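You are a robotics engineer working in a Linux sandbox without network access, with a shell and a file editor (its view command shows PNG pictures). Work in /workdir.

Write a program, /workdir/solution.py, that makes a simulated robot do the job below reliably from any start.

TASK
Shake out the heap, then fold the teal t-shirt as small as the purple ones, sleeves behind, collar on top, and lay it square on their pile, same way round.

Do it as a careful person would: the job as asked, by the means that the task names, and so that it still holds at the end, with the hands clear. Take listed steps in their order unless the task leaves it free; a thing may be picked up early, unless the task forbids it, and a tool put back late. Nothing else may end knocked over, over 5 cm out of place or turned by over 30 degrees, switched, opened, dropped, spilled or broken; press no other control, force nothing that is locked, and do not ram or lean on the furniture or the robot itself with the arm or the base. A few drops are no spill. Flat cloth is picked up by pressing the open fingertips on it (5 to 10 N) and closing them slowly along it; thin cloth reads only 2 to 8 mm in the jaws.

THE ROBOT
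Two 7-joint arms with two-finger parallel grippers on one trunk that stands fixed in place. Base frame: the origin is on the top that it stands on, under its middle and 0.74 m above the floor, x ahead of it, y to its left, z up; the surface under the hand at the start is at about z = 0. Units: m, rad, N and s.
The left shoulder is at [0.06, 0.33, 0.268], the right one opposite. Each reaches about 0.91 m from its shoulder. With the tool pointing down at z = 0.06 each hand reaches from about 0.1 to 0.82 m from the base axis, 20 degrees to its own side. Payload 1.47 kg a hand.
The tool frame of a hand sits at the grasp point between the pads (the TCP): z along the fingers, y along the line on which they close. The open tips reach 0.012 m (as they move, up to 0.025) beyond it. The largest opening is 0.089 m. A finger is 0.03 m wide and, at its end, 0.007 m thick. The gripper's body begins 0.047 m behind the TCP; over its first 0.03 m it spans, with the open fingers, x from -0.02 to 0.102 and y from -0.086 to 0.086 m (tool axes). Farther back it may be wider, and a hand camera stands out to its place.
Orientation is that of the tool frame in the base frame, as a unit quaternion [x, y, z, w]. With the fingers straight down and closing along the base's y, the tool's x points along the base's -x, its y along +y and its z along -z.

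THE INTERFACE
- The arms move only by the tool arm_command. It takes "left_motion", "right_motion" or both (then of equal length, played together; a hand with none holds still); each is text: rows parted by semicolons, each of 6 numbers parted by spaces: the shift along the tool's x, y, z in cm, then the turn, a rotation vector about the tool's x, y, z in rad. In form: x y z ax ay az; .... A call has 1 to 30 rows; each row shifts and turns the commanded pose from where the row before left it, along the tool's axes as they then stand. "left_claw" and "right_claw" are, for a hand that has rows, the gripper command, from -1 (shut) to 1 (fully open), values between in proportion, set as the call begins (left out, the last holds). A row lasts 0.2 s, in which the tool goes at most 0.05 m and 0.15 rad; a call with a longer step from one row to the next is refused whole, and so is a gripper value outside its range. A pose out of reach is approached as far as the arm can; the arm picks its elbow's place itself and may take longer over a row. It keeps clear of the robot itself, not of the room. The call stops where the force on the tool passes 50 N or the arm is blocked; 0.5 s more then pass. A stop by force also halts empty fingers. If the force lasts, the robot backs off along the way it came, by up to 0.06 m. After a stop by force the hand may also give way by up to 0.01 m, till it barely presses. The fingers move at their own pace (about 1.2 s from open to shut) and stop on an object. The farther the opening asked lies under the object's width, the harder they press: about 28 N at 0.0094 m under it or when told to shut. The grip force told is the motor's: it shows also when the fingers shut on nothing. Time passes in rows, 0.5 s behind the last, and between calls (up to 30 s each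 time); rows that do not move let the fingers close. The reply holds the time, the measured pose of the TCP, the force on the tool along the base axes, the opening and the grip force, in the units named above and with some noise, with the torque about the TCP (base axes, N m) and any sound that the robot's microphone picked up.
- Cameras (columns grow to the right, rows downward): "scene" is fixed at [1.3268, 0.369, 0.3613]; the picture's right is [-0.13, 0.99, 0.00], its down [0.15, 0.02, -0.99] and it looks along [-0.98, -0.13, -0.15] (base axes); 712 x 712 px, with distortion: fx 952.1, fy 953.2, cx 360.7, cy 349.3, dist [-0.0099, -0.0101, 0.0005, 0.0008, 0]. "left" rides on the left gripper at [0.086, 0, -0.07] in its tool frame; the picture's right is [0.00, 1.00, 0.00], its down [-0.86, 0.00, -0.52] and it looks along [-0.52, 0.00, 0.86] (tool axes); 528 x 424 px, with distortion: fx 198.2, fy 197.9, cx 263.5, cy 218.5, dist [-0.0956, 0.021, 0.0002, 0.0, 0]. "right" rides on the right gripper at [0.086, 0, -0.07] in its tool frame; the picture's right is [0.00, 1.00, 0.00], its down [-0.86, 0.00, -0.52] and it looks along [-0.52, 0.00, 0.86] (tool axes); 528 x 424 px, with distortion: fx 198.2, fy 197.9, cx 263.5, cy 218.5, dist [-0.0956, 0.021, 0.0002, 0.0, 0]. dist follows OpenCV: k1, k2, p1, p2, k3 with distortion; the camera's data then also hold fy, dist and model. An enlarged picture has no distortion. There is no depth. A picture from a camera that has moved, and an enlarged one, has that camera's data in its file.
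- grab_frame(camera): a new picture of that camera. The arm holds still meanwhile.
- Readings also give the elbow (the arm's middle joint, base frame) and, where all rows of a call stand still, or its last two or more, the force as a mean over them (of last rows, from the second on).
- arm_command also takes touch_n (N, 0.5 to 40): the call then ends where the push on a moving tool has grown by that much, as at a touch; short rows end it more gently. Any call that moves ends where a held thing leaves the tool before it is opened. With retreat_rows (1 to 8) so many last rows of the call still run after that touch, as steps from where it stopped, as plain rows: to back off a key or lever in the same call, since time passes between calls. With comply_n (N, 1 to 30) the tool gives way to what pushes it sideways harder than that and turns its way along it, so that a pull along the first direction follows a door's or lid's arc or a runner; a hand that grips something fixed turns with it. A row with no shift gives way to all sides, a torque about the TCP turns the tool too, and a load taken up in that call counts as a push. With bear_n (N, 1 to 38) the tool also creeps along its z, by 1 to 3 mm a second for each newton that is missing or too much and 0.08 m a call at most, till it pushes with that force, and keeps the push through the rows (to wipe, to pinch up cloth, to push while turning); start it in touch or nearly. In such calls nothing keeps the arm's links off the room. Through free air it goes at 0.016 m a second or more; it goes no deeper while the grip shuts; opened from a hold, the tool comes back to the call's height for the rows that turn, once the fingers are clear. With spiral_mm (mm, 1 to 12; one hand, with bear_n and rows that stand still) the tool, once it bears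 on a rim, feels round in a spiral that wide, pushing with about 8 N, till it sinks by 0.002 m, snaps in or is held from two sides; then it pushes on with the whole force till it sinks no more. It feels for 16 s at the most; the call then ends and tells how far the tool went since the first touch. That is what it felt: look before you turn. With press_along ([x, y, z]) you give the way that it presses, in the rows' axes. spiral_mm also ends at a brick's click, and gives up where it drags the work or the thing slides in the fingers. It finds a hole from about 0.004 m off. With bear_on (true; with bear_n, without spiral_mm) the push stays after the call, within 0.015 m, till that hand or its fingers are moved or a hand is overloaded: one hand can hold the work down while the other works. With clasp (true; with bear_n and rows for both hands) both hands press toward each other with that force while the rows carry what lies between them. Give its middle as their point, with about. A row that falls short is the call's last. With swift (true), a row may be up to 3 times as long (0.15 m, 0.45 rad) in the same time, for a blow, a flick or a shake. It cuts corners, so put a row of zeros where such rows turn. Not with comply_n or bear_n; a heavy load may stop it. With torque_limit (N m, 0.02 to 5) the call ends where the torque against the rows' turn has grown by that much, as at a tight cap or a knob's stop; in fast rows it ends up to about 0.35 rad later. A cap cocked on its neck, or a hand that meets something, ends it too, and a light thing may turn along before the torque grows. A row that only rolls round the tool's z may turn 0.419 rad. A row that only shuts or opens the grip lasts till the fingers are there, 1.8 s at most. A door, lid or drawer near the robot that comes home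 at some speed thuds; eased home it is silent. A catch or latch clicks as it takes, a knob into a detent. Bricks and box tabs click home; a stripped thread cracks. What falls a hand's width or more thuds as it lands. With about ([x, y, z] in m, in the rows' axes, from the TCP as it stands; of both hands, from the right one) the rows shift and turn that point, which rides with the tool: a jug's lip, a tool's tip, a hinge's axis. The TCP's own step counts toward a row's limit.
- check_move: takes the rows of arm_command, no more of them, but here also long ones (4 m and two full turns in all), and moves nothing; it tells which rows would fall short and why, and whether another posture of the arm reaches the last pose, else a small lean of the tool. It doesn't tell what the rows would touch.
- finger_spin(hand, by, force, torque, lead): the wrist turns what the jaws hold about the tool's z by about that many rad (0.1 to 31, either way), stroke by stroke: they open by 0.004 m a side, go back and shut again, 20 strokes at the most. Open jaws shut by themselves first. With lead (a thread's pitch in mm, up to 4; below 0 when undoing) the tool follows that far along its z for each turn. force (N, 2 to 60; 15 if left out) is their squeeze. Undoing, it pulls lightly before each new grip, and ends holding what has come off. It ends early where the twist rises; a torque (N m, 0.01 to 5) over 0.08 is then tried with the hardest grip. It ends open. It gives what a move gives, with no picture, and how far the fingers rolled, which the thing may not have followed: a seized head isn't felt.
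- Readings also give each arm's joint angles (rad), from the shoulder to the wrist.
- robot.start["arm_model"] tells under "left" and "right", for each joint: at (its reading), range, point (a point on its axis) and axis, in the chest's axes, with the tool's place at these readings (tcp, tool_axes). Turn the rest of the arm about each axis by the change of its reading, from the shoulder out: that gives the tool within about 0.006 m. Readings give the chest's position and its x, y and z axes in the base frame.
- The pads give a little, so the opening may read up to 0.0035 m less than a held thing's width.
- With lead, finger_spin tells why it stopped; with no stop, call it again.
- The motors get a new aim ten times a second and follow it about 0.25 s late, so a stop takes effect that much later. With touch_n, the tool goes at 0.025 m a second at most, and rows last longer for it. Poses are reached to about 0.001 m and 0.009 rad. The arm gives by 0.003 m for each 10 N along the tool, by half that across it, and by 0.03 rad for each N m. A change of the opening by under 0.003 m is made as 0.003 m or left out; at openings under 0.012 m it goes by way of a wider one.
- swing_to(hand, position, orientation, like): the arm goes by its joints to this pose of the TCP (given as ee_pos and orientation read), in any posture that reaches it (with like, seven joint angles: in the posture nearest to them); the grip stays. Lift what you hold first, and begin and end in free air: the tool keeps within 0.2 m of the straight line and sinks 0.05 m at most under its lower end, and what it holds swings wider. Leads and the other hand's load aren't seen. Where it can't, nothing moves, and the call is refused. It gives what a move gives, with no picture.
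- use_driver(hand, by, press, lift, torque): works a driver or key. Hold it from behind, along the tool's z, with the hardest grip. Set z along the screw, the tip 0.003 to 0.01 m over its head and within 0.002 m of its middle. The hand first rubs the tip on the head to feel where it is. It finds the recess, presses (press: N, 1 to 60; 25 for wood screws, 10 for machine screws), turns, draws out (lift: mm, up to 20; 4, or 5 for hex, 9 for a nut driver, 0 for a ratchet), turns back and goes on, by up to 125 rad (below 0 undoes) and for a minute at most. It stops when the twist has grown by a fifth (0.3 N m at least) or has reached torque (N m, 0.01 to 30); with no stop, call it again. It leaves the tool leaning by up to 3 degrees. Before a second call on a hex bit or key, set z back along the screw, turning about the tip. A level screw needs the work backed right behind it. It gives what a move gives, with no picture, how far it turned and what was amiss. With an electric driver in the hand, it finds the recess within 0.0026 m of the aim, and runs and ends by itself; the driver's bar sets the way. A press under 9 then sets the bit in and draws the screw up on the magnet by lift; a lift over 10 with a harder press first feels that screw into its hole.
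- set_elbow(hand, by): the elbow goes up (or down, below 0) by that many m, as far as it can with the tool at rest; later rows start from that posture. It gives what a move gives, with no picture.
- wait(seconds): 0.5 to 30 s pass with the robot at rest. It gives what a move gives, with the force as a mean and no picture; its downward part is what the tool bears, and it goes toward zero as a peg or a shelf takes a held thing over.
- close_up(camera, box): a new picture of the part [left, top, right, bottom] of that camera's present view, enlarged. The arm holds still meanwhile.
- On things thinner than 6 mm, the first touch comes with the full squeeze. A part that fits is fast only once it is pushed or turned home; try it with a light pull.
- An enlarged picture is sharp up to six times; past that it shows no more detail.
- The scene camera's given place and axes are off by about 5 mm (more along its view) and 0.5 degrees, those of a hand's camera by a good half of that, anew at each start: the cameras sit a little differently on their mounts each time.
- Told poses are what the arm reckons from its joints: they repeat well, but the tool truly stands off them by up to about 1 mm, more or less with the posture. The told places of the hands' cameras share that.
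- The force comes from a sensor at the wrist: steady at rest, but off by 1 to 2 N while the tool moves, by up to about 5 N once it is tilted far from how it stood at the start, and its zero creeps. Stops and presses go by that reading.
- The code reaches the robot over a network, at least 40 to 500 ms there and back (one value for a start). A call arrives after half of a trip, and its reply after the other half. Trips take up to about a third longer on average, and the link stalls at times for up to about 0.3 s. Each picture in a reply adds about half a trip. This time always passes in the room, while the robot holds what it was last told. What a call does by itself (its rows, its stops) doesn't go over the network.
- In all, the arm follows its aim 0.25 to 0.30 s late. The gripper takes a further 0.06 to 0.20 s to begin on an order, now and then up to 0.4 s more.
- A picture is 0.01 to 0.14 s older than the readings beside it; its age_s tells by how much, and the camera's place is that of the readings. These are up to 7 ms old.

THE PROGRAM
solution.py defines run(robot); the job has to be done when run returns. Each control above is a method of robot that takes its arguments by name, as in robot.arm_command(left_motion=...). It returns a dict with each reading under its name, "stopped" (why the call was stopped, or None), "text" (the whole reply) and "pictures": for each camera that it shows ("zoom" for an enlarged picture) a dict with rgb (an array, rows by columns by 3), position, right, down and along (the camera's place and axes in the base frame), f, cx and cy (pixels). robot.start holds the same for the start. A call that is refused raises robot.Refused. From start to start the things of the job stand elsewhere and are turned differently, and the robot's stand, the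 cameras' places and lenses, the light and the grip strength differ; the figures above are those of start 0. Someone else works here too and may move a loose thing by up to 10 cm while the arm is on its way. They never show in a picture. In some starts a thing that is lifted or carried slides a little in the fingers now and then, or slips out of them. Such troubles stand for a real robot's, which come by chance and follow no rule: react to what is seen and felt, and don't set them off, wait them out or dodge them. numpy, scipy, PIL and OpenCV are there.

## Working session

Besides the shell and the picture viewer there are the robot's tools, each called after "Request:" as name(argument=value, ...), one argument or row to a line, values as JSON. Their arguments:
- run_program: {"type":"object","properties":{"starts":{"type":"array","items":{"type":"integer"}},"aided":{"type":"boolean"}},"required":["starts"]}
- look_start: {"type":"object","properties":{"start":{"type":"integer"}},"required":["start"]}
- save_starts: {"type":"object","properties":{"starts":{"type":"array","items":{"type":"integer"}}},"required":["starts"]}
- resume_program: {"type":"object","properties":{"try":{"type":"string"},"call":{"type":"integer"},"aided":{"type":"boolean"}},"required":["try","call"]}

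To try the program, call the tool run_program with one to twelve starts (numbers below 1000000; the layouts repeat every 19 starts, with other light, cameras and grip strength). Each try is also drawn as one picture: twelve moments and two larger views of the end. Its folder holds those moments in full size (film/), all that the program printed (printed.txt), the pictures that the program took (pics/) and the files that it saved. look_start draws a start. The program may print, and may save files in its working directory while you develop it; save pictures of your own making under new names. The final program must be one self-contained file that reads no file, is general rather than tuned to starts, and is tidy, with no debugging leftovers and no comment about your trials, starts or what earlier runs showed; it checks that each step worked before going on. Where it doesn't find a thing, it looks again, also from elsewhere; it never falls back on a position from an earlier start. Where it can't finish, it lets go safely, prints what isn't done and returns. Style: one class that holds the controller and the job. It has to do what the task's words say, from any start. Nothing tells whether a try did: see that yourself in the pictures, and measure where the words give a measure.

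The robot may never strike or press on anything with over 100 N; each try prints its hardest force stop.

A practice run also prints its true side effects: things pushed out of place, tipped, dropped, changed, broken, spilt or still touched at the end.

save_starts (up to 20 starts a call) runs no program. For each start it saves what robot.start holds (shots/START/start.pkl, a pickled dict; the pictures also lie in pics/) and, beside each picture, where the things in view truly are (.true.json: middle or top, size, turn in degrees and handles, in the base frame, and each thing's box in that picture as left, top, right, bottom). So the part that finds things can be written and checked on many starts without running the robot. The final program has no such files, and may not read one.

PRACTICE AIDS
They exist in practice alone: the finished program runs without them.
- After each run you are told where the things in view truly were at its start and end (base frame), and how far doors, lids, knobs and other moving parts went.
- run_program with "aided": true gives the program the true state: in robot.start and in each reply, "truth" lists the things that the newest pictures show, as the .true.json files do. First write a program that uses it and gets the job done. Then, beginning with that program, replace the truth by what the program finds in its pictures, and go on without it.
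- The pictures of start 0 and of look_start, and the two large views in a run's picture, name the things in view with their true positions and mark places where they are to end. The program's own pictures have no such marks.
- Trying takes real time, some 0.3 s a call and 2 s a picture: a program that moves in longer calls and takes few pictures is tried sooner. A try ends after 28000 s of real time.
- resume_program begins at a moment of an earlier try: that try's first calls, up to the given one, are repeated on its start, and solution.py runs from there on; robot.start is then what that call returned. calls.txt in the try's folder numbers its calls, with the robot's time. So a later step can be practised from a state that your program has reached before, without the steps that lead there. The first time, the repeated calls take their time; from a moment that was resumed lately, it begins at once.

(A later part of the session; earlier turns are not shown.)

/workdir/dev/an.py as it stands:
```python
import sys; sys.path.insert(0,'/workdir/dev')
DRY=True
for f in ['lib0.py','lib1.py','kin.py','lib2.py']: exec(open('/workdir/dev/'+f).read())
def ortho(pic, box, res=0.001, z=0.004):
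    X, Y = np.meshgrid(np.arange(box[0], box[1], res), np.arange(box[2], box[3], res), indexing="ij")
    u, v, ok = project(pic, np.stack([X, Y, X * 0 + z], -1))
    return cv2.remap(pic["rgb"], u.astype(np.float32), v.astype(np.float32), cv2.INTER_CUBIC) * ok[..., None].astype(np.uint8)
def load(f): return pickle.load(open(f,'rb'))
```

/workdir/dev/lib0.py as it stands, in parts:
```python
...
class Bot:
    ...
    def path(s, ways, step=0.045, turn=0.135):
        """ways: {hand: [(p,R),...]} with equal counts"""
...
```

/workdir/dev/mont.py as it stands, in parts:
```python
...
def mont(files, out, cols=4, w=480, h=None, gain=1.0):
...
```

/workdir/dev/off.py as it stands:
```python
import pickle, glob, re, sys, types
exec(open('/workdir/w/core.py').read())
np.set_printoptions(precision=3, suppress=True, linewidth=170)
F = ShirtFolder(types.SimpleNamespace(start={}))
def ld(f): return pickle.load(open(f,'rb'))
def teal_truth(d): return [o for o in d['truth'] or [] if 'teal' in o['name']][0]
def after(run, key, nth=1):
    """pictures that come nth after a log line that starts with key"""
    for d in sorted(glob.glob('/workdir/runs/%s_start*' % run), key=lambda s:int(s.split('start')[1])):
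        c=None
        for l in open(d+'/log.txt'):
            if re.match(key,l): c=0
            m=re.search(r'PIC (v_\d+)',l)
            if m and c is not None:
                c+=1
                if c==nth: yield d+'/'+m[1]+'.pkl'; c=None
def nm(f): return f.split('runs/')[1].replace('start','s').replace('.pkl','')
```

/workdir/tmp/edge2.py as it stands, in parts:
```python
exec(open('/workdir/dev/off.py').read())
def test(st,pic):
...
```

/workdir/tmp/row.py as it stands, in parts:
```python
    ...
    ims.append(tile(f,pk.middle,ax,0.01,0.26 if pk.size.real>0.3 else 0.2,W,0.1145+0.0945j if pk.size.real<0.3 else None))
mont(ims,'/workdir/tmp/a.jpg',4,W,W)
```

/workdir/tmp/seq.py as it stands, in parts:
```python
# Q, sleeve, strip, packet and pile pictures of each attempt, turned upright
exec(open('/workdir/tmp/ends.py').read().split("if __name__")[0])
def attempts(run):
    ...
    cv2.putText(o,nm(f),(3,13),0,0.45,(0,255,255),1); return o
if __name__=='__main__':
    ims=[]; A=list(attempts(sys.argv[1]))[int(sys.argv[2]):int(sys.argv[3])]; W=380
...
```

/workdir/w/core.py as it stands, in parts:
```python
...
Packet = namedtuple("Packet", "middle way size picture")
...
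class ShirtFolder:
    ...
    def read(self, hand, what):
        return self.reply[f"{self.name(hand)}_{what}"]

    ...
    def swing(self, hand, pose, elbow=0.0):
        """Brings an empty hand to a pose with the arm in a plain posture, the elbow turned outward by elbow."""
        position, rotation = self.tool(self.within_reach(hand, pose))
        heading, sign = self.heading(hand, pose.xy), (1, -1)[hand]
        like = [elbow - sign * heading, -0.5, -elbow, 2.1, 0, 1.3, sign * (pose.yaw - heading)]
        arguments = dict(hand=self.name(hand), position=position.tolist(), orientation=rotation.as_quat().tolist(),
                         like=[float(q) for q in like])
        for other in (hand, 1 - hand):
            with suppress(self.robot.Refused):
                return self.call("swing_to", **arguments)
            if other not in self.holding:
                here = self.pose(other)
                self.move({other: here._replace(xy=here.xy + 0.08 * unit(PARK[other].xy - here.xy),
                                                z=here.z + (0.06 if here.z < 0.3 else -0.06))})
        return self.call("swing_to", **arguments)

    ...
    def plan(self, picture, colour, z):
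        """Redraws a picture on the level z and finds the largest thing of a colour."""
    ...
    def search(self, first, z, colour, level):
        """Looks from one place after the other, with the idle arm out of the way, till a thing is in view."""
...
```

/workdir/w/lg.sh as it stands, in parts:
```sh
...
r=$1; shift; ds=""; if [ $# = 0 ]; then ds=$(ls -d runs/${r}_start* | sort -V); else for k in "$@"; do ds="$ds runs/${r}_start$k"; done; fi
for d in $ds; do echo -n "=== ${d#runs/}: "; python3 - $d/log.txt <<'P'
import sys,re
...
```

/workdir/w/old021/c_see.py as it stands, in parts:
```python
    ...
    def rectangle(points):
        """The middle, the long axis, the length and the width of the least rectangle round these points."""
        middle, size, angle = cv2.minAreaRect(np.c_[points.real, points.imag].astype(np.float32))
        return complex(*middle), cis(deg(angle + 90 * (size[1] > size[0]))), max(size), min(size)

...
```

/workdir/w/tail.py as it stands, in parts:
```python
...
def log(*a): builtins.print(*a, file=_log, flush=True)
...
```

```bash
cd /workdir; w/lg.sh 030; cat > tmp/ends.py <<'E'
# pictures of the shirt on the pile, in the measured pile's frame
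exec(open('/workdir/dev/off.py').read())
sys.path.insert(0,'/workdir/dev'); from mont import mont
def side_of(dd): return -1 if int(dd.split('start')[1].split('/')[0])%19==17 else 1
def view(d,mid,way,z,W=300,half=0.17,side=1):
    F.side=side; plan=F.plan(d['pic'],F.is_teal,z)
    g=np.add.outer(np.linspace(-half,half,W),1j*np.linspace(-half,half,W))
    pic=d['pic']; P=np.stack([(mid+way*g).real,side*(mid+way*g).imag,np.full(g.shape,z)],-1)-pic['position']
    x,y,dp=P@np.array(pic['right']),P@np.array(pic['down']),P@np.array(pic['along'])
    im=cv2.remap(pic['rgb'],(pic['cx']+pic['f']*x/dp).astype('f'),(pic['cy']+pic['f']*y/dp).astype('f'),cv2.INTER_LINEAR)
    gm=np.median(plan.rgb[plan.mask][:,1]); o=np.clip((im[:,:,::-1]*130./gm-110)*1.7+110,0,255).astype(np.uint8).copy()
    return o,lambda q:(int(((q-mid)/way).imag/half*W/2+W/2),int(((q-mid)/way).real/half*W/2+W/2))
def cplx(l): return [complex(float(a),float(b)) for a,b in re.findall(r'\((-?[\d.]+),(-?[\d.]+)\)',l)]
def finals(run):
    for dd in sorted(glob.glob('runs/%s_start*'%run),key=lambda s:int(s.split('start')[1])):
      last=None
      for l in open(dd+'/log.txt'):
        m=re.search(r'PIC (v_\d+)',l)
        if m: last=dd+'/'+m[1]+'.pkl'
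        if l.startswith('* pile'): yield last,Packet(*cplx(l)[:4]),side_of(dd)
if __name__=='__main__':
  ims=[]
  for run in sys.argv[1:]:
    for last,pile,side in finals(run):
        o,px=view(ld(last),pile.middle,pile.way,0.06,400,side=side)
        cv2.rectangle(o,px(pile.middle-pile.way*(0.1145+0.0945j)),px(pile.middle+pile.way*(0.1145+0.0945j)),(255,255,255),1)
        cv2.putText(o,nm(last),(3,13),0,0.45,(0,255,255),1); ims.append(o)
  mont(ims,'/workdir/tmp/a.jpg',4,400,400)
E
python3 tmp/ends.py 030
```

```text
=== 030_start19: t=372.9/2046 elbow -0.13 | v01#3 | v02#6 | v03#9 DRAG | v04#22 SPREAD | v05#40 c(-155 0.93) SPREAD FOLD_FIRST_SIDE | v06#63 o(-72 0.85) o(-72 0.85) o(-72 0.85) !the shirt does not lie open RECOVER | v07#72 c(-60 0.94) DRAG | v08#85 SPREAD | v09#103 c(-153 0.93) SPREAD FOLD_FIRST_SIDE | v10#121 S(-61 0.98 -51 1.00 flat) p0.004 SPREAD | v11#140 S(-57 0.98 -45 1.00 flat) n-0.097 n-0.072 FOLD_SECOND_SIDE n-0.097 n-0.072 | v12#151 | v13#162 o(-49 0.78) FOLD_IN_HALF LAY_ON_PILE | v14#179 | v15#183 | v16#200 
   = flaws [[-0.001 -0.013  0.012 -0.005] [-0.014  0.007] [0.011 0.017 0.014 0.01 ] (0.003,0.020)]
 * pile [(0.320,0.051) (0.996,0.085) (0.225,0.185) (0.053,-0.006)] 1 0.5510000000000002 | v17#201
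=== 030_start20: t=618.0/2992 elbow -0.10 | v01#3 | v02#6 | v03#9 DRAG | v04#22 SPREAD | v05#40 c(-1 0.93) SPREAD FOLD_FIRST_SIDE | v06#58 o(-29 0.71) o(-29 0.71) o(-29 0.71) !the shirt does not lie open RECOVER | v07#67 DRAG | v08#80 SPREAD | v09#98 c(136 0.94) DRAG | v10#111 DRAG | v11#124 SPREAD | v12#142 c(-13 0.90) SPREAD | v13#161 c(-133 0.92) SPREAD FOLD_FIRST_SIDE | v14#179 S(-65 0.98 -64 1.00 ROLL) p0.000 SPREAD | v15#203 S(-78 0.98 -75 1.00 flat) n-0.059 n-0.135 SPREAD | v16#222 S(-57 0.98 -50 1.00 flat) n-0.079 n-0.073 FOLD_SECOND_SIDE n-0.079 n-0.073 | v17#233 | v18#244 o(-55 0.83) FOLD_IN_HALF LAY_ON_PILE | v19#271 | v20#275 | v21#292 
   = flaws [[-0.001 -0.014  0.013 -0.005] [-0.014  0.008] [0.014 0.017 0.016 0.016] (-0.001,0.006)]
 * pile [(0.315,-0.001) (0.986,0.168) (0.226,0.187) (0.053,-0.005)] 1 0.5450000000000002 | v22#293
=== 030_start21: t=444.4/2408 elbow -0.11 | v01#3 | v02#6 | v03#9 DRAG | v04#22 SPREAD | v05#40 c(-10 0.93) SPREAD | v06#59 c(-154 0.95) SPREAD FOLD_FIRST_SIDE | v07#77 o(-89 0.76) o(-89 0.76) o(-89 0.76) !the shirt does not lie open RECOVER | v08#86 c(-61 0.94) DRAG | v09#99 SPREAD | v10#117 c(-151 0.94) SPREAD FOLD_FIRST_SIDE | v11#135 o(-59 0.87) S(-61 0.98 -59 0.87 flat) p0.004 SPREAD | v12#154 S(-60 1.00 -49 1.00 flat) n-0.085 n-0.068 FOLD_SECOND_SIDE n-0.085 n-0.068 | v13#165 | v14#176 o(-54 0.81) FOLD_IN_HALF LAY_ON_PILE | v15#193 | v16#197 | v17#215 
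   = flaws [[ 0.008 -0.01   0.008 -0.01 ] [-0.003 -0.002] [0.014 0.018 0.012 0.013] (0.001,0.016)]
 * pile [(0.350,0.087) (0.983,0.182) (0.223,0.187) (0.054,-0.006)] 1 0.5470000000000002 | v18#216
=== 030_start25: t=403.7/2206 elbow -0.11 | v01#3 | v02#6 | v03#9 DRAG !the fingers did not catch the cloth RECOVER | v04#34 DRAG | v05#47 SPREAD | v06#65 c(-22 0.91) SPREAD | v07#84 c(-51 0.95) DRAG | v08#97 SPREAD | v09#115 c(-153 0.93) SPREAD FOLD_FIRST_SIDE | v10#133 S(-66 0.93 -54 1.00 flat) p0.004 SPREAD | v11#157 S(-55 0.98 -44 1.00 flat) n-0.089 n-0.058 FOLD_SECOND_SIDE n-0.089 n-0.058 | v12#169 | v13#180 o(-49 0.85) FOLD_IN_HALF LAY_ON_PILE | v14#202 | v15#206 | v16#223 
   = flaws [[-0.003 -0.018  0.007 -0.011] [-0.021 -0.004] [0.014 0.017 0.011 0.01 ] (0.002,0.012)]
 * pile [(0.364,0.069) (0.955,-0.297) (0.230,0.189) (0.055,-0.004)] 1 0.5550000000000002 | v17#224
=== 030_start27: t=394.3/2163 elbow -0.10 | v01#3 | v02#6 | v03#9 DRAG !the fingers did not catch the cloth RECOVER | v04#34 DRAG | v05#47 SPREAD | v06#65 c(-25 0.91) SPREAD | v07#84 c(-149 0.94) SPREAD FOLD_FIRST_SIDE | v08#102 S(-63 0.95 -66 0.93 ROLL) p0.000 SPREAD | v09#121 S(-77 0.98 -77 1.00 flat) n-0.059 n-0.128 SPREAD | v10#140 S(-56 0.98 -47 1.00 flat) n-0.076 n-0.068 FOLD_SECOND_SIDE n-0.076 n-0.068 | v11#151 | v12#162 o(-54 0.89) FOLD_IN_HALF LAY_ON_PILE | v13#179 | v14#183 | v15#200 
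   = flaws [[ 0.001 -0.019  0.013 -0.012] [-0.018  0.001] [0.015 0.015 0.012 0.012] (0.004,0.012)]
 * pile [(0.342,0.013) (0.994,0.106) (0.229,0.189) (0.053,-0.005)] 1 0.5450000000000002 | v16#201
=== 030_start28: t=497.1/2514 elbow -0.11 | v01#3 | v02#6 | v03#9 DRAG | v04#22 SPREAD | v05#40 c(-143 0.95) SPREAD FOLD_FIRST_SIDE | v06#59 S(-61 0.98 -51 1.00 flat) p0.004 SPREAD | v07#78 S(-55 0.95 -43 1.00 flat) n-0.100 n-0.059 FOLD_SECOND_SIDE n-0.100 n-0.059 | v08#89 | v09#100 o(-52 0.85) FOLD_IN_HALF LAY_ON_PILE | v10#137 | v11#141 | v12#158 
   = flaws [[-0.014  0.004  0.002 -0.   ] [-0.009  0.002] [0.016 0.023 0.011 0.019] (-0.008,0.021)]
 * pile [(0.345,0.042) (0.970,0.243) (0.228,0.188) (0.054,-0.006)] 1 0.5530000000000002 | v13#159 | v14#163 TAKE_OFF_PILE | v15#166 | v16#181 DRAG | v17#194 SPREAD | v18#212 c(69 0.90) DRAG | v19#225 SPREAD
=== 030_start29: t=411.2/2333 elbow -0.13 | v01#3 | v02#6 | v03#8 | v04#11 DRAG | v05#24 SPREAD | v06#42 c(-157 0.94) SPREAD FOLD_FIRST_SIDE | v07#60 o(-93 0.76) o(-93 0.76) o(-25 0.37) !the shirt does not lie open RECOVER | v08#69 c(-63 0.94) DRAG | v09#82 SPREAD | v10#100 c(-151 0.93) SPREAD FOLD_FIRST_SIDE | v11#123 S(-67 0.98 -54 1.00 flat) p0.004 SPREAD | v12#147 S(-60 0.95 -47 1.00 flat) n-0.090 n-0.064 FOLD_SECOND_SIDE n-0.090 n-0.064 | v13#158 | v14#169 o(-48 0.72) FOLD_IN_HALF LAY_ON_PILE | v15#186 | v16#190 | v17#207 
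   = flaws [[-0.004 -0.     0.011 -0.006] [-0.004  0.005] [0.017 0.018 0.01  0.01 ] (-0.010,0.009)]
 * pile [(0.286,0.007) (0.885,-0.465) (0.231,0.191) (0.055,-0.005)] 1 0.5530000000000002 | v18#208
=== 030_start30: t=440.6/2285 elbow -0.10 | v01#3 | v02#6 | v03#9 DRAG | v04#22 SPREAD !the fingers did not catch the cloth RECOVER | v05#50 DRAG | v06#63 SPREAD | v07#81 c(-4 0.90) SPREAD | v08#100 c(-145 0.94) SPREAD FOLD_FIRST_SIDE | v09#118 S(-65 0.95 -54 1.00 flat) p0.004 SPREAD | v10#138 S(-59 0.95 -45 1.00 flat) n-0.090 n-0.066 FOLD_SECOND_SIDE n-0.090 n-0.066 | v11#149 | v12#160 o(-49 0.89) FOLD_IN_HALF LAY_ON_PILE | v13#187 | v14#191 | v15#208 
   = flaws [[ 0.003  0.     0.018 -0.002] [0.003 0.016] [0.015 0.028 0.014 0.016] (-0.038,0.006)]
 * pile [(0.329,0.010) (0.992,0.127) (0.229,0.189) (0.054,-0.007)] 1 0.5490000000000002 | v16#209
=== 030_start36: t=663.8/2926 elbow -0.12 | v01#3 | v02#6 | v03#8 | v04#11 DRAG | v05#24 DRAG | v06#37 SPREAD | v07#55 c(-179 0.94) SPREAD FOLD_FIRST_SIDE | v08#73 o(-99 0.67) S(-92 1.00 -99 0.67 ROLL) p0.003 SPREAD | v09#92 o(-117 0.83) o(-117 0.83) o(-117 0.83) !the shirt does not lie open RECOVER | v10#101 c(-114 0.93) SPREAD FOLD_FIRST_SIDE | v11#119 o(-90 0.83) o(-90 0.81) o(-90 0.83) !the shirt does not lie open RECOVER | v12#128 c(-79 0.93) SPREAD FOLD_FIRST_SIDE | v13#151 o(-70 0.85) o(-111 0.58) o(-70 0.85) !the shirt does not lie open RECOVER | v14#160 c(-74 0.83) DRAG | v15#183 SPREAD | v16#206 c(-81 0.87) SPREAD FOLD_FIRST_SIDE | v17#224 o(-79 0.46) o(-127 0.68) o(-79 0.46) !the shirt does not lie open RECOVER | v18#233 c(-12 0.82) DRAG | v19#246 SPREAD | v20#264 c(177 0.96) SPREAD FOLD_FIRST_SIDE | v21#282 o(-110 0.80) S(-86 1.00 -110 0.80 ROLL) p0.003 SPREAD | v22#301 S(-108 0.88 -111 1.00 flat) n-0.049 n-0.125 SPREAD |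 v23#319 S(-108 0.90 -109 1.00 flat) n-0.029 n-0.134 SPREAD | v24#338 S(-91 0.95 -92 1.00 flat) n-0.058 n-0.076 SPREAD | v25#356 o(-106 0.85) o(-106 0.85) o(-106 0.85) !the shirt does not lie open RECOVER
=== 030_start55: t=433.2/2378 elbow -0.12 | v01#3 | v02#6 | v03#8 | v04#11 DRAG | v05#24 DRAG | v06#37 SPREAD | v07#55 c(180 0.96) SPREAD FOLD_FIRST_SIDE | v08#73 S(-94 1.00 -79 0.93 ROLL) p0.002 SPREAD | v09#92 S(-114 0.90 -110 1.00 flat) n-0.039 n-0.142 SPREAD | v10#110 S(-107 0.93 -102 1.00 flat) n-0.048 n-0.124 SPREAD | v11#129 S(-92 0.95 -87 1.00 flat) n-0.058 n-0.068 SPREAD | v12#152 S(-104 0.93 -104 1.00 flat) n-0.038 n-0.121 SPREAD | v13#171 S(-90 0.95 -94 1.00 flat) n-0.070 n-0.074 FOLD_SECOND_SIDE n-0.070 n-0.074 | v14#182 | v15#193 o(-88 0.97) FOLD_IN_HALF LAY_ON_PILE | v16#210 | v17#214 | v18#225 | v19#232 
   = flaws [[ 0.028 -0.056  0.016 -0.001] [-0.027  0.015] [0.016 0.014 0.021 0.012] (0.040,-0.016)]
 * pile [(0.213,-0.082) (-0.999,0.053) (0.239,0.195) (0.058,0.001)] -1 0.6330000000000003 | v20#233
=== 030_start74: t=441.8/2364 elbow -0.12 | v01#3 | v02#6 | v03#8 | v04#11 DRAG | v05#24 DRAG | v06#37 SPREAD | v07#55 c(-47 0.90) SPREAD FOLD_FIRST_SIDE | v08#78 o(-76 0.51) o(-106 0.54) o(-106 0.54) !the shirt does not lie open RECOVER | v09#87 c(-6 0.90) DRAG | v10#100 SPREAD | v11#118 c(-177 0.96) SPREAD FOLD_FIRST_SIDE | v12#136 S(-97 0.98 -79 0.93 flat) p0.003 SPREAD | v13#155 S(-93 0.98 -90 1.00 flat) n-0.062 n-0.073 FOLD_SECOND_SIDE n-0.062 n-0.073 | v14#166 | v15#177 o(-92 0.87) FOLD_IN_HALF LAY_ON_PILE | v16#205 | v17#209 | v18#220 | v19#227 
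   = flaws [[ 0.028 -0.046  0.007 -0.009] [-0.017 -0.003] [0.014 0.017 0.021 0.012] (0.032,-0.008)]
 * pile [(0.210,-0.093) (-1.000,0.028) (0.234,0.203) (0.057,-0.000)] -1 0.6390000000000003 | v20#228
=== 030_start93: t=485.4/2341 elbow -0.13 | v01#3 | v02#6 | v03#8 | v04#11 DRAG | v05#24 DRAG | v06#37 SPREAD | v07#55 c(180 0.93) SPREAD FOLD_FIRST_SIDE | v08#73 o(-116 0.73) S(-88 0.98 -116 0.73 ROLL) p0.004 SPREAD | v09#107 S(-109 0.93 -109 1.00 flat) n-0.053 n-0.109 SPREAD | v10#125 o(-107 0.85) o(-107 0.85) o(-107 0.85) !the shirt does not lie open RECOVER | v11#134 c(-106 0.94) SPREAD FOLD_FIRST_SIDE | v12#152 S(-74 0.95 -71 0.93 ROLL) p0.000 SPREAD | v13#171 o(-103 0.76) o(-103 0.76) o(-103 0.76) !the shirt does not lie open RECOVER | v14#180 c(-106 0.94) SPREAD FOLD_FIRST_SIDE | v15#198 S(-66 0.90 -83 1.00 ROLL) p0.000 SPREAD | v16#217 o(-95 0.78) o(-95 0.81) o(-95 0.78) !the shirt does not lie open RECOVER | v17#226 c(-107 0.92) SPREAD FOLD_FIRST_SIDE | v18#244 o(-104 0.61) S(-61 0.95 -80 1.00 ROLL) p0.000 SPREAD | v19#263 o(-95 0.76) o(-95 0.76) o(-95 0.76) !the shirt does not lie open RECOVER
```

View /workdir/tmp/a.jpg

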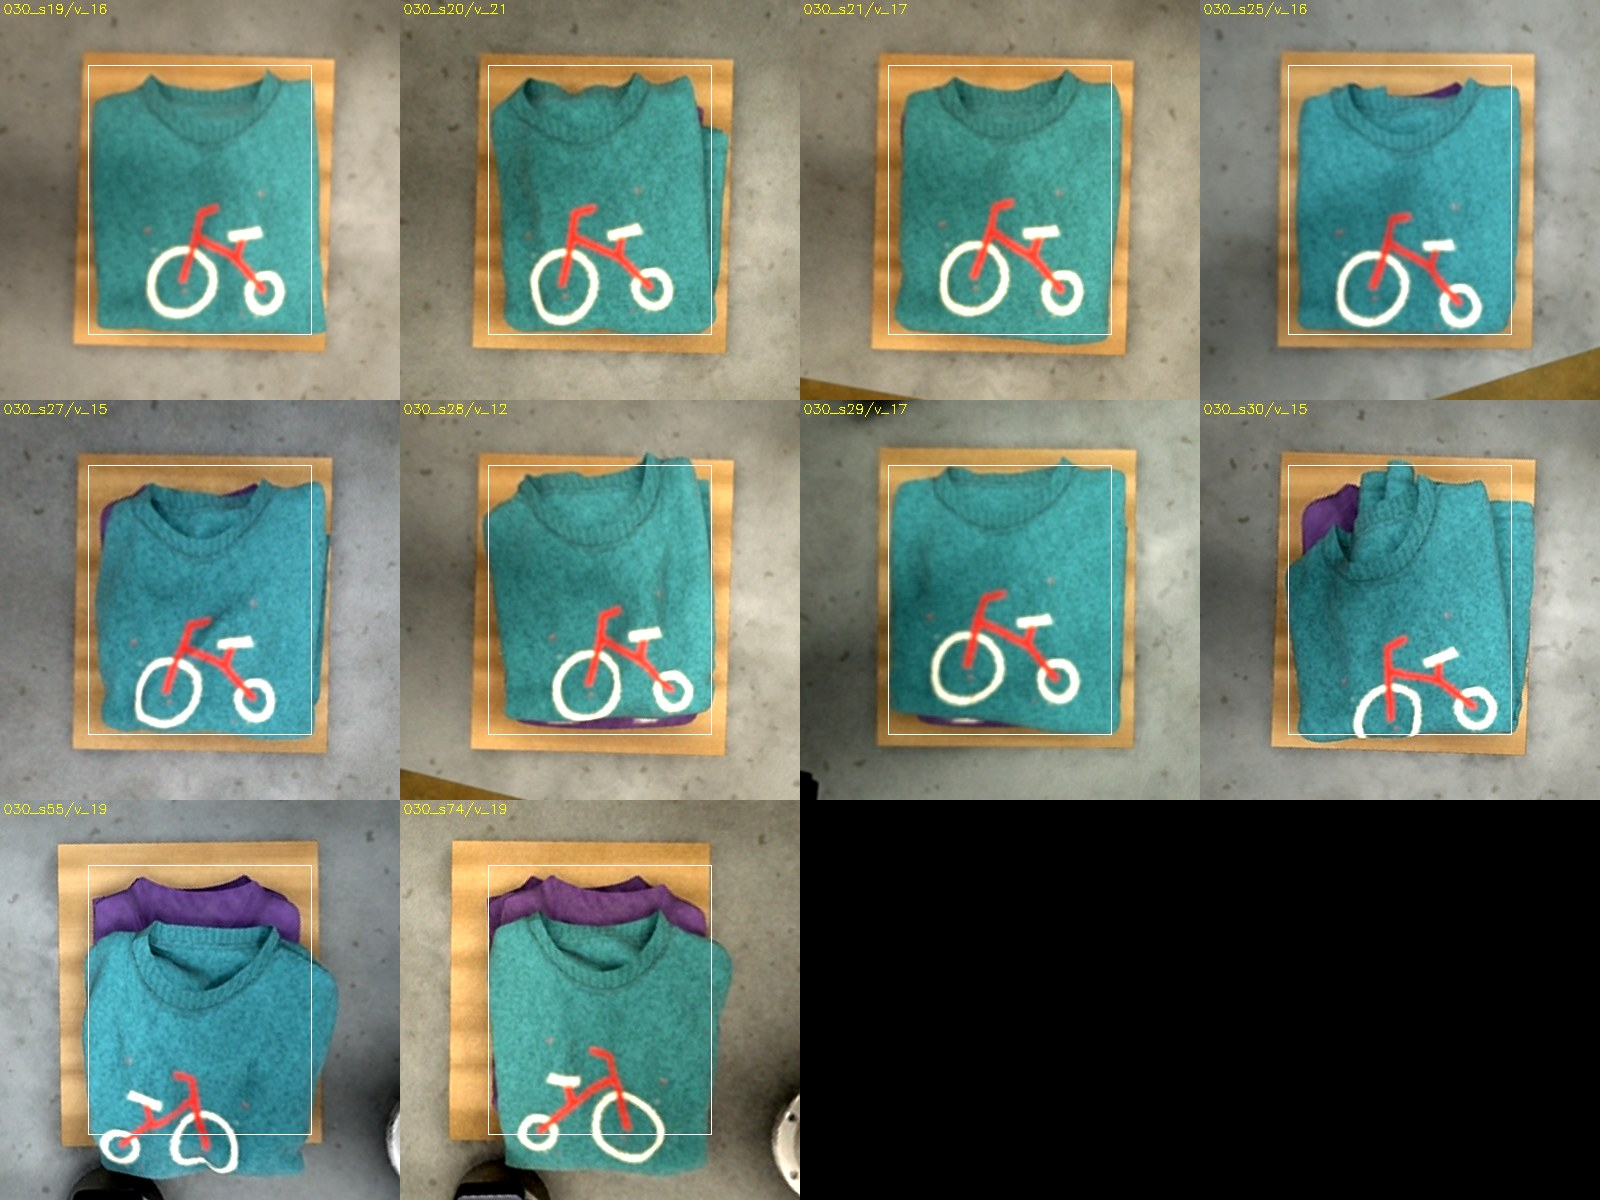

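```bash
cd /workdir; cat dev/om.py | head -30; python3 dev/om.py -c 4 -w 440 -b -0.02 0.66 0.1 0.9 runs/030_start19/v_05.pkl runs/030_start19/v_06.pkl runs/030_start21/v_06.pkl runs/030_start21/v_07.pkl runs/030_start29/v_06.pkl runs/030_start29/v_07.pkl runs/030_start20/v_05.pkl runs/030_start20/v_06.pkl runs/030_start19/v_09.pkl runs/030_start19/v_10.pkl runs/030_start29/v_10.pkl runs/030_start29/v_11.pkl; for s in 19 21 29 20; do grep -m2 -A12 "^> spread.*0.460\] $" runs/030_start$s/log.txt | grep -E "spread|pinch|arm l|arm r" | cut -c1-130 | head -12; done
```

```text
exec(open('/workdir/dev/an.py').read())
import argparse
from mont import mont
a=argparse.ArgumentParser(); a.add_argument('f',nargs='+'); a.add_argument('-c',type=int,default=3); a.add_argument('-w',type=int,default=560); a.add_argument('-b',type=float,nargs=4,default=[0.0,0.6,0.2,0.8]); a.add_argument('-z',type=float,default=0.006)
a=a.parse_args(); ims=[]
for f in a.f:
    d=load(f); res=(a.b[3]-a.b[2])/a.w; im=ortho(d['pic'],a.b,res,a.z); m=teal(im)>0
    g=np.median(im[m][:,1]) if m.any() else 100
    o=np.clip((im[:,:,::-1].astype(float)*130/g-110)*1.5+110,0,255).astype(np.uint8).copy()
    for x in np.arange(np.ceil(a.b[0]*10)/10,a.b[1],0.1):
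        for y in np.arange(np.ceil(a.b[2]*10)/10,a.b[3],0.1): cv2.drawMarker(o,(int((y-a.b[2])/res),int((x-a.b[0])/res)),(255,255,255),cv2.MARKER_CROSS,5)
    cv2.putText(o,f.replace('runs/','').replace('start','s').replace('.pkl',''),(3,13),0,0.45,(0,255,255),1); ims.append(o)
mont(ims,'/workdir/tmp/a.jpg',a.c,ims[0].shape[1],ims[0].shape[0])
> spread [{1:G((0.274,0.280) in116) 0:G((0.485,0.424) in115)} 0.298 [(0.170,0.255) 112] 0.460] 
> pinch [{1:[(0.274,0.280,0.033 y26 l0@0) (-0.438,0.899)] 0:[(0.485,0.424,0.033 y25 l0@0) (-0.422,0.907)]}] 
  #43 t=79.3/470 arm l p=[0.485 0.423 0.032] F=[ 0.   0.2 -0.2] w=0.0355 e=[0.18 0.36 0.54] q=[-0.2  0.3  0.   2.4 -0.   0.5  0.2]
  #43 t=79.3/470 arm r p=[0.274 0.279 0.033] F=[-0.2  0.   0.4] w=0.0360 e=[ 0.15 -0.1   0.43] q=[ 1.2  0.8  0.   1.4 -0.   0.9  0
  #44 t=80.6/478 arm r p=[0.274 0.281 0.03 ] F=[-1.  -0.4  5.7] w=0.0360 e=[ 0.15 -0.09  0.43] q=[ 1.2  0.8  0.   1.4 -0.   0.9  0
  #45 t=82.2/491 arm r p=[0.268 0.297 0.03 ] F=[ 0.3 -1.9  7.1] w=0.0027 e=[ 0.15 -0.08  0.41] q=[ 1.2  0.9  0.   1.3 -0.   0.9  0
  #46 t=83.4/503 arm l p=[0.486 0.424 0.027] F=[-1.3 -0.5  5. ] w=0.0355 e=[0.18 0.36 0.54] q=[-0.2  0.3  0.   2.4 -0.   0.5  0.2]
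  #47 t=85.1/519 arm l p=[0.479 0.44  0.027] F=[ 0.  -1.   6.8] w=0.0000 e=[0.18 0.36 0.54] q=[-0.3  0.3  0.   2.4 -0.   0.5  0.2]
  #48 t=87.0/535 arm l p=[0.479 0.44  0.027] F=[ 0.4 -0.6  1.6] w=0.0360 e=[0.18 0.36 0.54] q=[-0.3  0.3  0.   2.4 -0.   0.5  0.2]
  #49 t=88.0/543 arm l p=[0.477 0.44  0.079] F=[ 0.   0.  -0.4] w=0.0360 e=[0.14 0.35 0.55] q=[-0.3  0.1  0.   2.4 -0.   0.6  0.2]
  #50 t=89.5/555 arm l p=[0.482 0.433 0.032] F=[ 0.1  0.3 -0.3] w=0.0360 e=[0.18 0.36 0.54] q=[-0.3  0.2  0.   2.4 -0.   0.5  0.2]
> spread [{1:G((0.290,0.278) in114) 0:G((0.505,0.488) in117)} 0.298 [(0.170,0.255) 112] 0.460] 
> spread [{1:G((0.273,0.274) in109) 0:G((0.475,0.435) in116)} 0.298 [(0.170,0.255) 112] 0.460] 
> pinch [{1:[(0.273,0.274,0.033 y19 l0@0) (-0.318,0.948)] 0:[(0.475,0.435,0.033 y26 l0@0) (-0.437,0.900)]}] 
  #62 t=130.4/760 arm l p=[0.474 0.435 0.033] F=[-0.1  0.   0.1] w=0.0356 e=[0.17 0.36 0.54] q=[-0.3  0.2  0.   2.4 -0.   0.5  0.2
  #62 t=130.4/760 arm r p=[0.273 0.275 0.034] F=[0.4 0.1 0.4] w=0.0359 e=[ 0.15 -0.1   0.43] q=[ 1.2  0.8  0.   1.4 -0.   0.9  0.9
  #63 t=131.8/769 arm r p=[0.273 0.276 0.028] F=[-0.3 -0.7  4.4] w=0.0359 e=[ 0.15 -0.1   0.43] q=[ 1.2  0.8  0.   1.4 -0.   0.9  
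  #64 t=133.6/784 arm r p=[0.268 0.292 0.029] F=[ 0.6 -2.1  6.7] w=0.0039 e=[ 0.14 -0.09  0.42] q=[ 1.2  0.9  0.   1.3 -0.   0.9  
  #65 t=135.0/796 arm l p=[0.475 0.435 0.027] F=[-1.2 -0.4  4.1] w=0.0356 e=[0.18 0.36 0.54] q=[-0.3  0.2  0.   2.4 -0.   0.5  0.2
  #66 t=136.8/813 arm l p=[0.468 0.45  0.027] F=[-0.6 -1.6  7.3] w=0.0023 e=[0.18 0.37 0.54] q=[-0.3  0.2  0.   2.4 -0.   0.5  0.2
  #67 t=140.3/839 arm l p=[0.481 0.447 0.515] F=[-0.3 -0.5 -1.2] w=0.0023 e=[0.11 0.34 0.56] q=[-0.2 -0.  -0.   1.2 -0.   1.9  2.2
  #67 t=140.3/839 arm r p=[0.479 0.154 0.514] F=[0.  0.2 0.1] w=0.0036 e=[ 0.11 -0.27  0.55] q=[ 0.9  0.1 -0.   1.4  0.   0.9  0.4
  #68 t=142.4/858 arm l p=[0.48  0.447 0.516] F=[-0.1 -0.7  0.1] w=0.0023 e=[0.1  0.34 0.56] q=[-0.2 -0.  -0.   1.2  0.   1.8  2.2
> spread [{1:G((0.278,0.286) in110) 0:G((0.492,0.494) in119)} 0.298 [(0.170,0.255) 112] 0.460] 
> spread [{1:G((0.272,0.274) in90) 0:G((0.493,0.409) in113)} 0.298 [(0.170,0.255) 112] 0.460] 
> pinch [{1:[(0.272,0.274,0.033 y0 l0@0) (-0.008,1.000)] 0:[(0.493,0.409,0.033 y23 l0@0) (-0.383,0.924)]}] 
  #45 t=92.2/502 arm l p=[0.494 0.409 0.032] F=[ 0.1 -0.1 -0.1] w=0.0355 e=[0.18 0.35 0.54] q=[-0.2  0.3  0.   2.4 -0.   0.5  0.2]
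  #45 t=92.2/502 arm r p=[0.272 0.275 0.033] F=[ 0.  -0.6  0. ] w=0.0355 e=[ 0.15 -0.1   0.43] q=[ 1.2  0.8  0.   1.4 -0.   0.9  1
  #46 t=93.5/514 arm r p=[0.272 0.276 0.029] F=[-0.6 -0.7  4.8] w=0.0355 e=[ 0.15 -0.1   0.43] q=[ 1.2  0.8  0.   1.4 -0.   0.9  1
  #47 t=95.3/535 arm r p=[0.272 0.294 0.03 ] F=[-0.3 -2.5  6.9] w=0.0032 e=[ 0.15 -0.09  0.42] q=[ 1.2  0.9  0.   1.3 -0.   0.9  1
  #48 t=96.7/551 arm l p=[0.495 0.409 0.027] F=[-0.4 -0.1  5.5] w=0.0355 e=[0.19 0.36 0.54] q=[-0.2  0.3  0.   2.4 -0.   0.5  0.2]
  #49 t=98.5/572 arm l p=[0.489 0.425 0.027] F=[ 0.4 -1.7  6.3] w=0.0024 e=[0.19 0.36 0.54] q=[-0.2  0.3  0.   2.4 -0.   0.5  0.2]
  #50 t=101.8/608 arm l p=[0.479 0.446 0.515] F=[ 0.7 -0.4 -1.9] w=0.0024 e=[0.11 0.34 0.56] q=[-0.2 -0.  -0.1  1.2  0.   1.9  2.2
  #50 t=101.8/608 arm r p=[0.481 0.156 0.512] F=[-0.1  0.3 -2. ] w=0.0029 e=[ 0.12 -0.27  0.55] q=[0.8 0.1 0.  1.4 0.  0.9 0.4]
  #51 t=103.6/627 arm l p=[0.478 0.447 0.518] F=[ 0.3 -0.6  0.6] w=0.0024 e=[0.1  0.34 0.56] q=[-0.2 -0.  -0.1  1.2 -0.   1.8  2.2
> spread [{1:G((0.273,0.282) in106) 0:G((0.503,0.496) in119)} 0.298 [(0.170,0.255) 112] 0.460] 
> spread [{1:G((0.264,0.280) in103) 0:G((0.349,0.605) in-156)} 0.298 [(0.170,0.255) 112] 0.460] 
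> pinch [{1:[(0.264,0.280,0.033 y13 l0@0) (-0.232,0.973)] 0:[(0.349,0.605,0.033 y-66 l0@0) (-0.913,-0.407)]}] 
  #43 t=94.1/494 arm l p=[0.349 0.605 0.033] F=[0.2 0.2 0.2] w=0.0356 e=[0.13 0.39 0.55] q=[-0.7  0.2 -0.1  2.5  0.   0.5 -1.9]
  #43 t=94.1/494 arm r p=[0.264 0.279 0.033] F=[-0.2 -0.1 -0.3] w=0.0356 e=[ 0.14 -0.1   0.43] q=[ 1.2  0.8  0.   1.4 -0.   0.9  1
  #44 t=95.7/505 arm r p=[0.264 0.281 0.027] F=[-1.1 -0.9  4.4] w=0.0356 e=[ 0.14 -0.09  0.43] q=[ 1.2  0.8  0.   1.4 -0.   0.9  1
  #45 t=97.6/522 arm r p=[0.261 0.298 0.028] F=[-0.3 -1.9  7.5] w=0.0023 e=[ 0.14 -0.08  0.41] q=[ 1.2  0.9  0.   1.3 -0.   0.9  1
  #46 t=99.0/538 arm l p=[0.349 0.605 0.028] F=[-0.4 -0.8  6. ] w=0.0360 e=[0.14 0.4  0.55] q=[-0.7  0.2 -0.1  2.5  0.   0.5 -1.9]
  #47 t=100.9/560 arm l p=[0.334 0.598 0.029] F=[-0.2 -0.1  6.5] w=0.0026 e=[0.13 0.39 0.55] q=[-0.7  0.1 -0.1  2.6  0.   0.4 -1.9
  #48 t=104.6/599 arm l p=[0.478 0.449 0.517] F=[ 0.3 -0.2  0. ] w=0.0023 e=[0.1  0.34 0.56] q=[-0.4 -0.   0.2  1.2  0.   1.8 -0.6
  #48 t=104.6/599 arm r p=[0.482 0.154 0.513] F=[-0.3 -0.3 -0.4] w=0.0023 e=[ 0.12 -0.26  0.55] q=[ 0.9  0.1 -0.   1.4  0.   0.9  
  #49 t=107.3/625 arm l p=[0.478 0.449 0.516] F=[ 0.2  0.1 -0.1] w=0.0026 e=[0.1  0.34 0.56] q=[-0.4 -0.   0.2  1.3  0.   1.8 -0.6
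> spread [{1:G((0.393,0.236) in124) 0:G((0.527,0.480) in137)} 0.274 [(0.170,0.255) 112] 0.460] 
```

View /workdir/tmp/a.jpg

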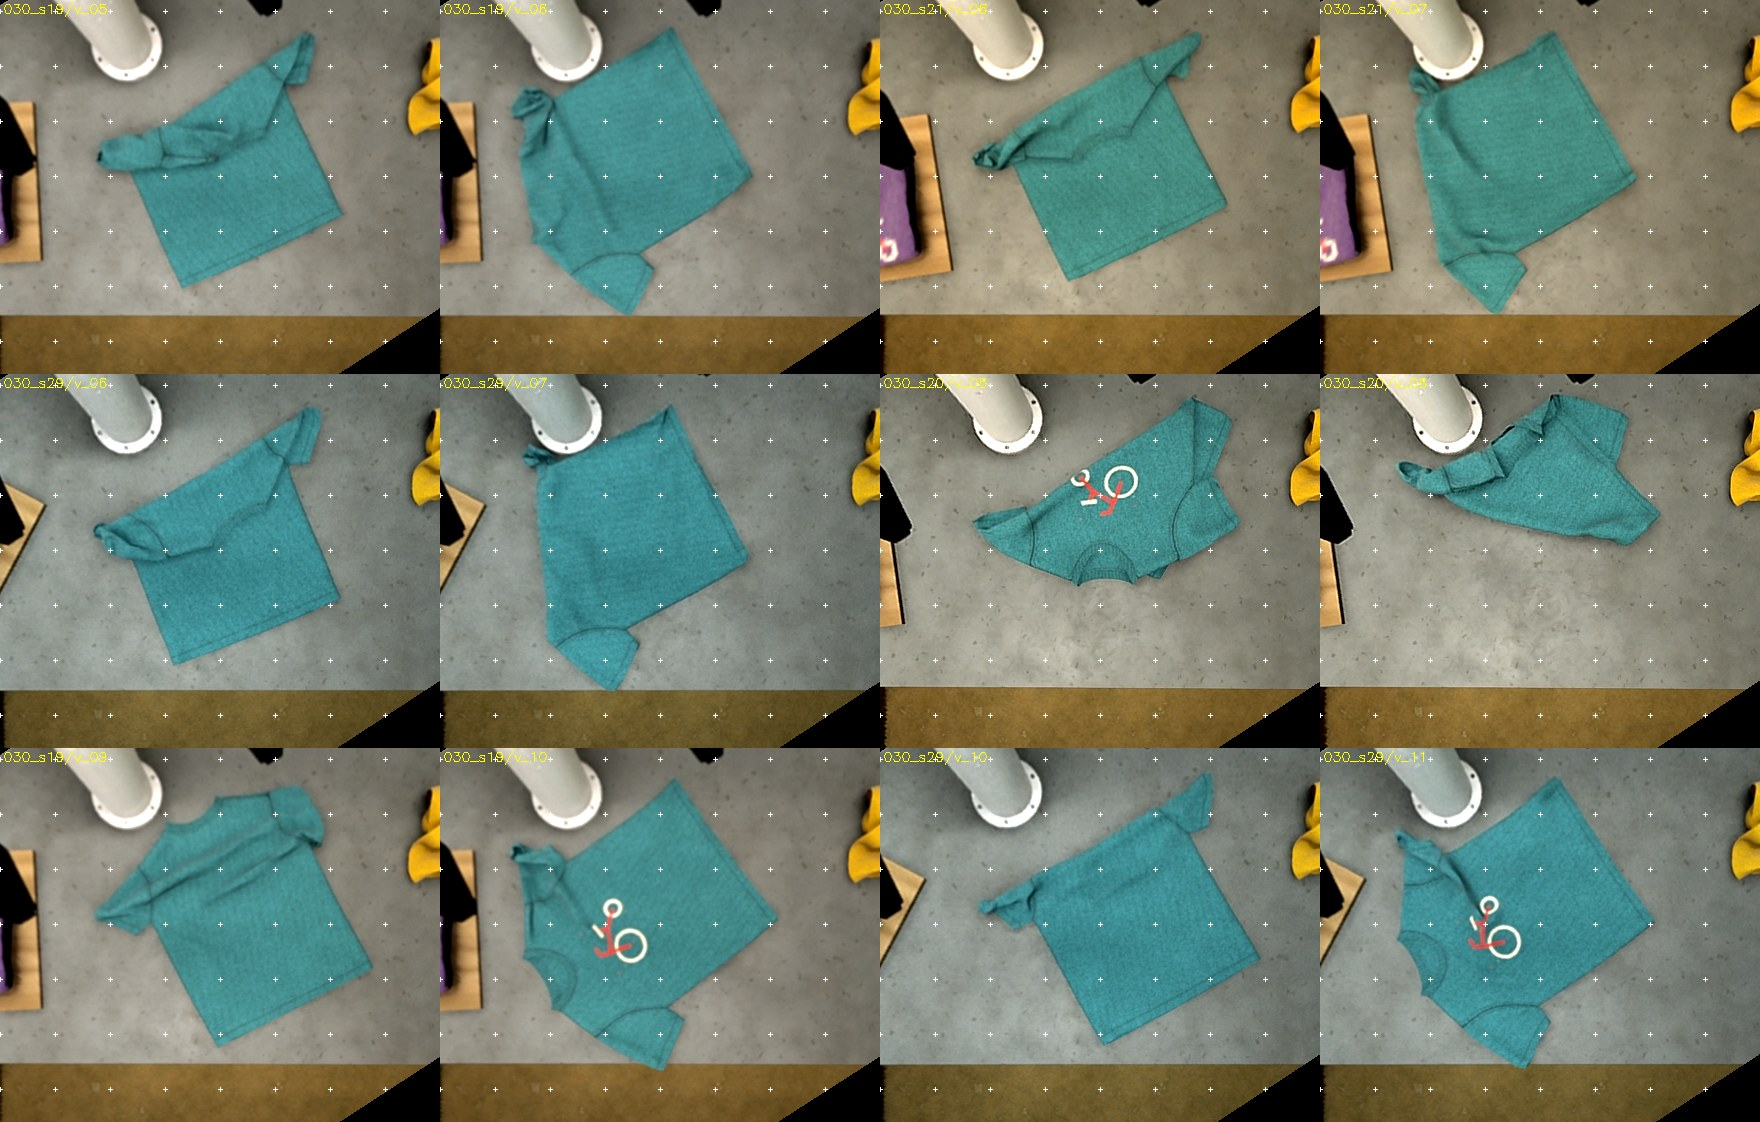

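```bash
cd /workdir; cat > tmp/pl.py <<'E'
# plans (mirrored where the layout is) of run pictures: pl.py RUN START:k,k,k ...
exec(open('/workdir/tmp/ends.py').read().split("if __name__")[0])
run=sys.argv[1]; ims=[]; cols=6; W=300
for a in sys.argv[2:]:
    if a[0]=='c': cols=int(a[1:]); W=1800//cols; continue
    s,ks=a.split(':')
    for k in ks.split(','):
        f='runs/%s_start%s/v_%02d.pkl'%(run,s,int(k)); sd=side_of(f)
        o,px=view(ld(f),0.39+0.36j if sd<0 else 0.3+0.5j,1,0.006,W,0.36,sd)
        for x in np.arange(0,0.8,0.1):
            for y in np.arange(0,0.9,0.1): cv2.drawMarker(o,px(complex(x,y)),(255,255,255),cv2.MARKER_CROSS,3)
        cv2.putText(o,nm(f),(3,13),0,0.45,(0,255,255),1); ims.append(o)
mont(ims,'/workdir/tmp/a.jpg',cols,W,W)
E
python3 tmp/pl.py 030 36:7,8,9,11,13,17 55:7,8,9,10,11,12 74:8,11,12,13,14,15 93:8,9,10,12,13,15 36:21,22,23,24,25 93:16
```

```text
(no output)
```

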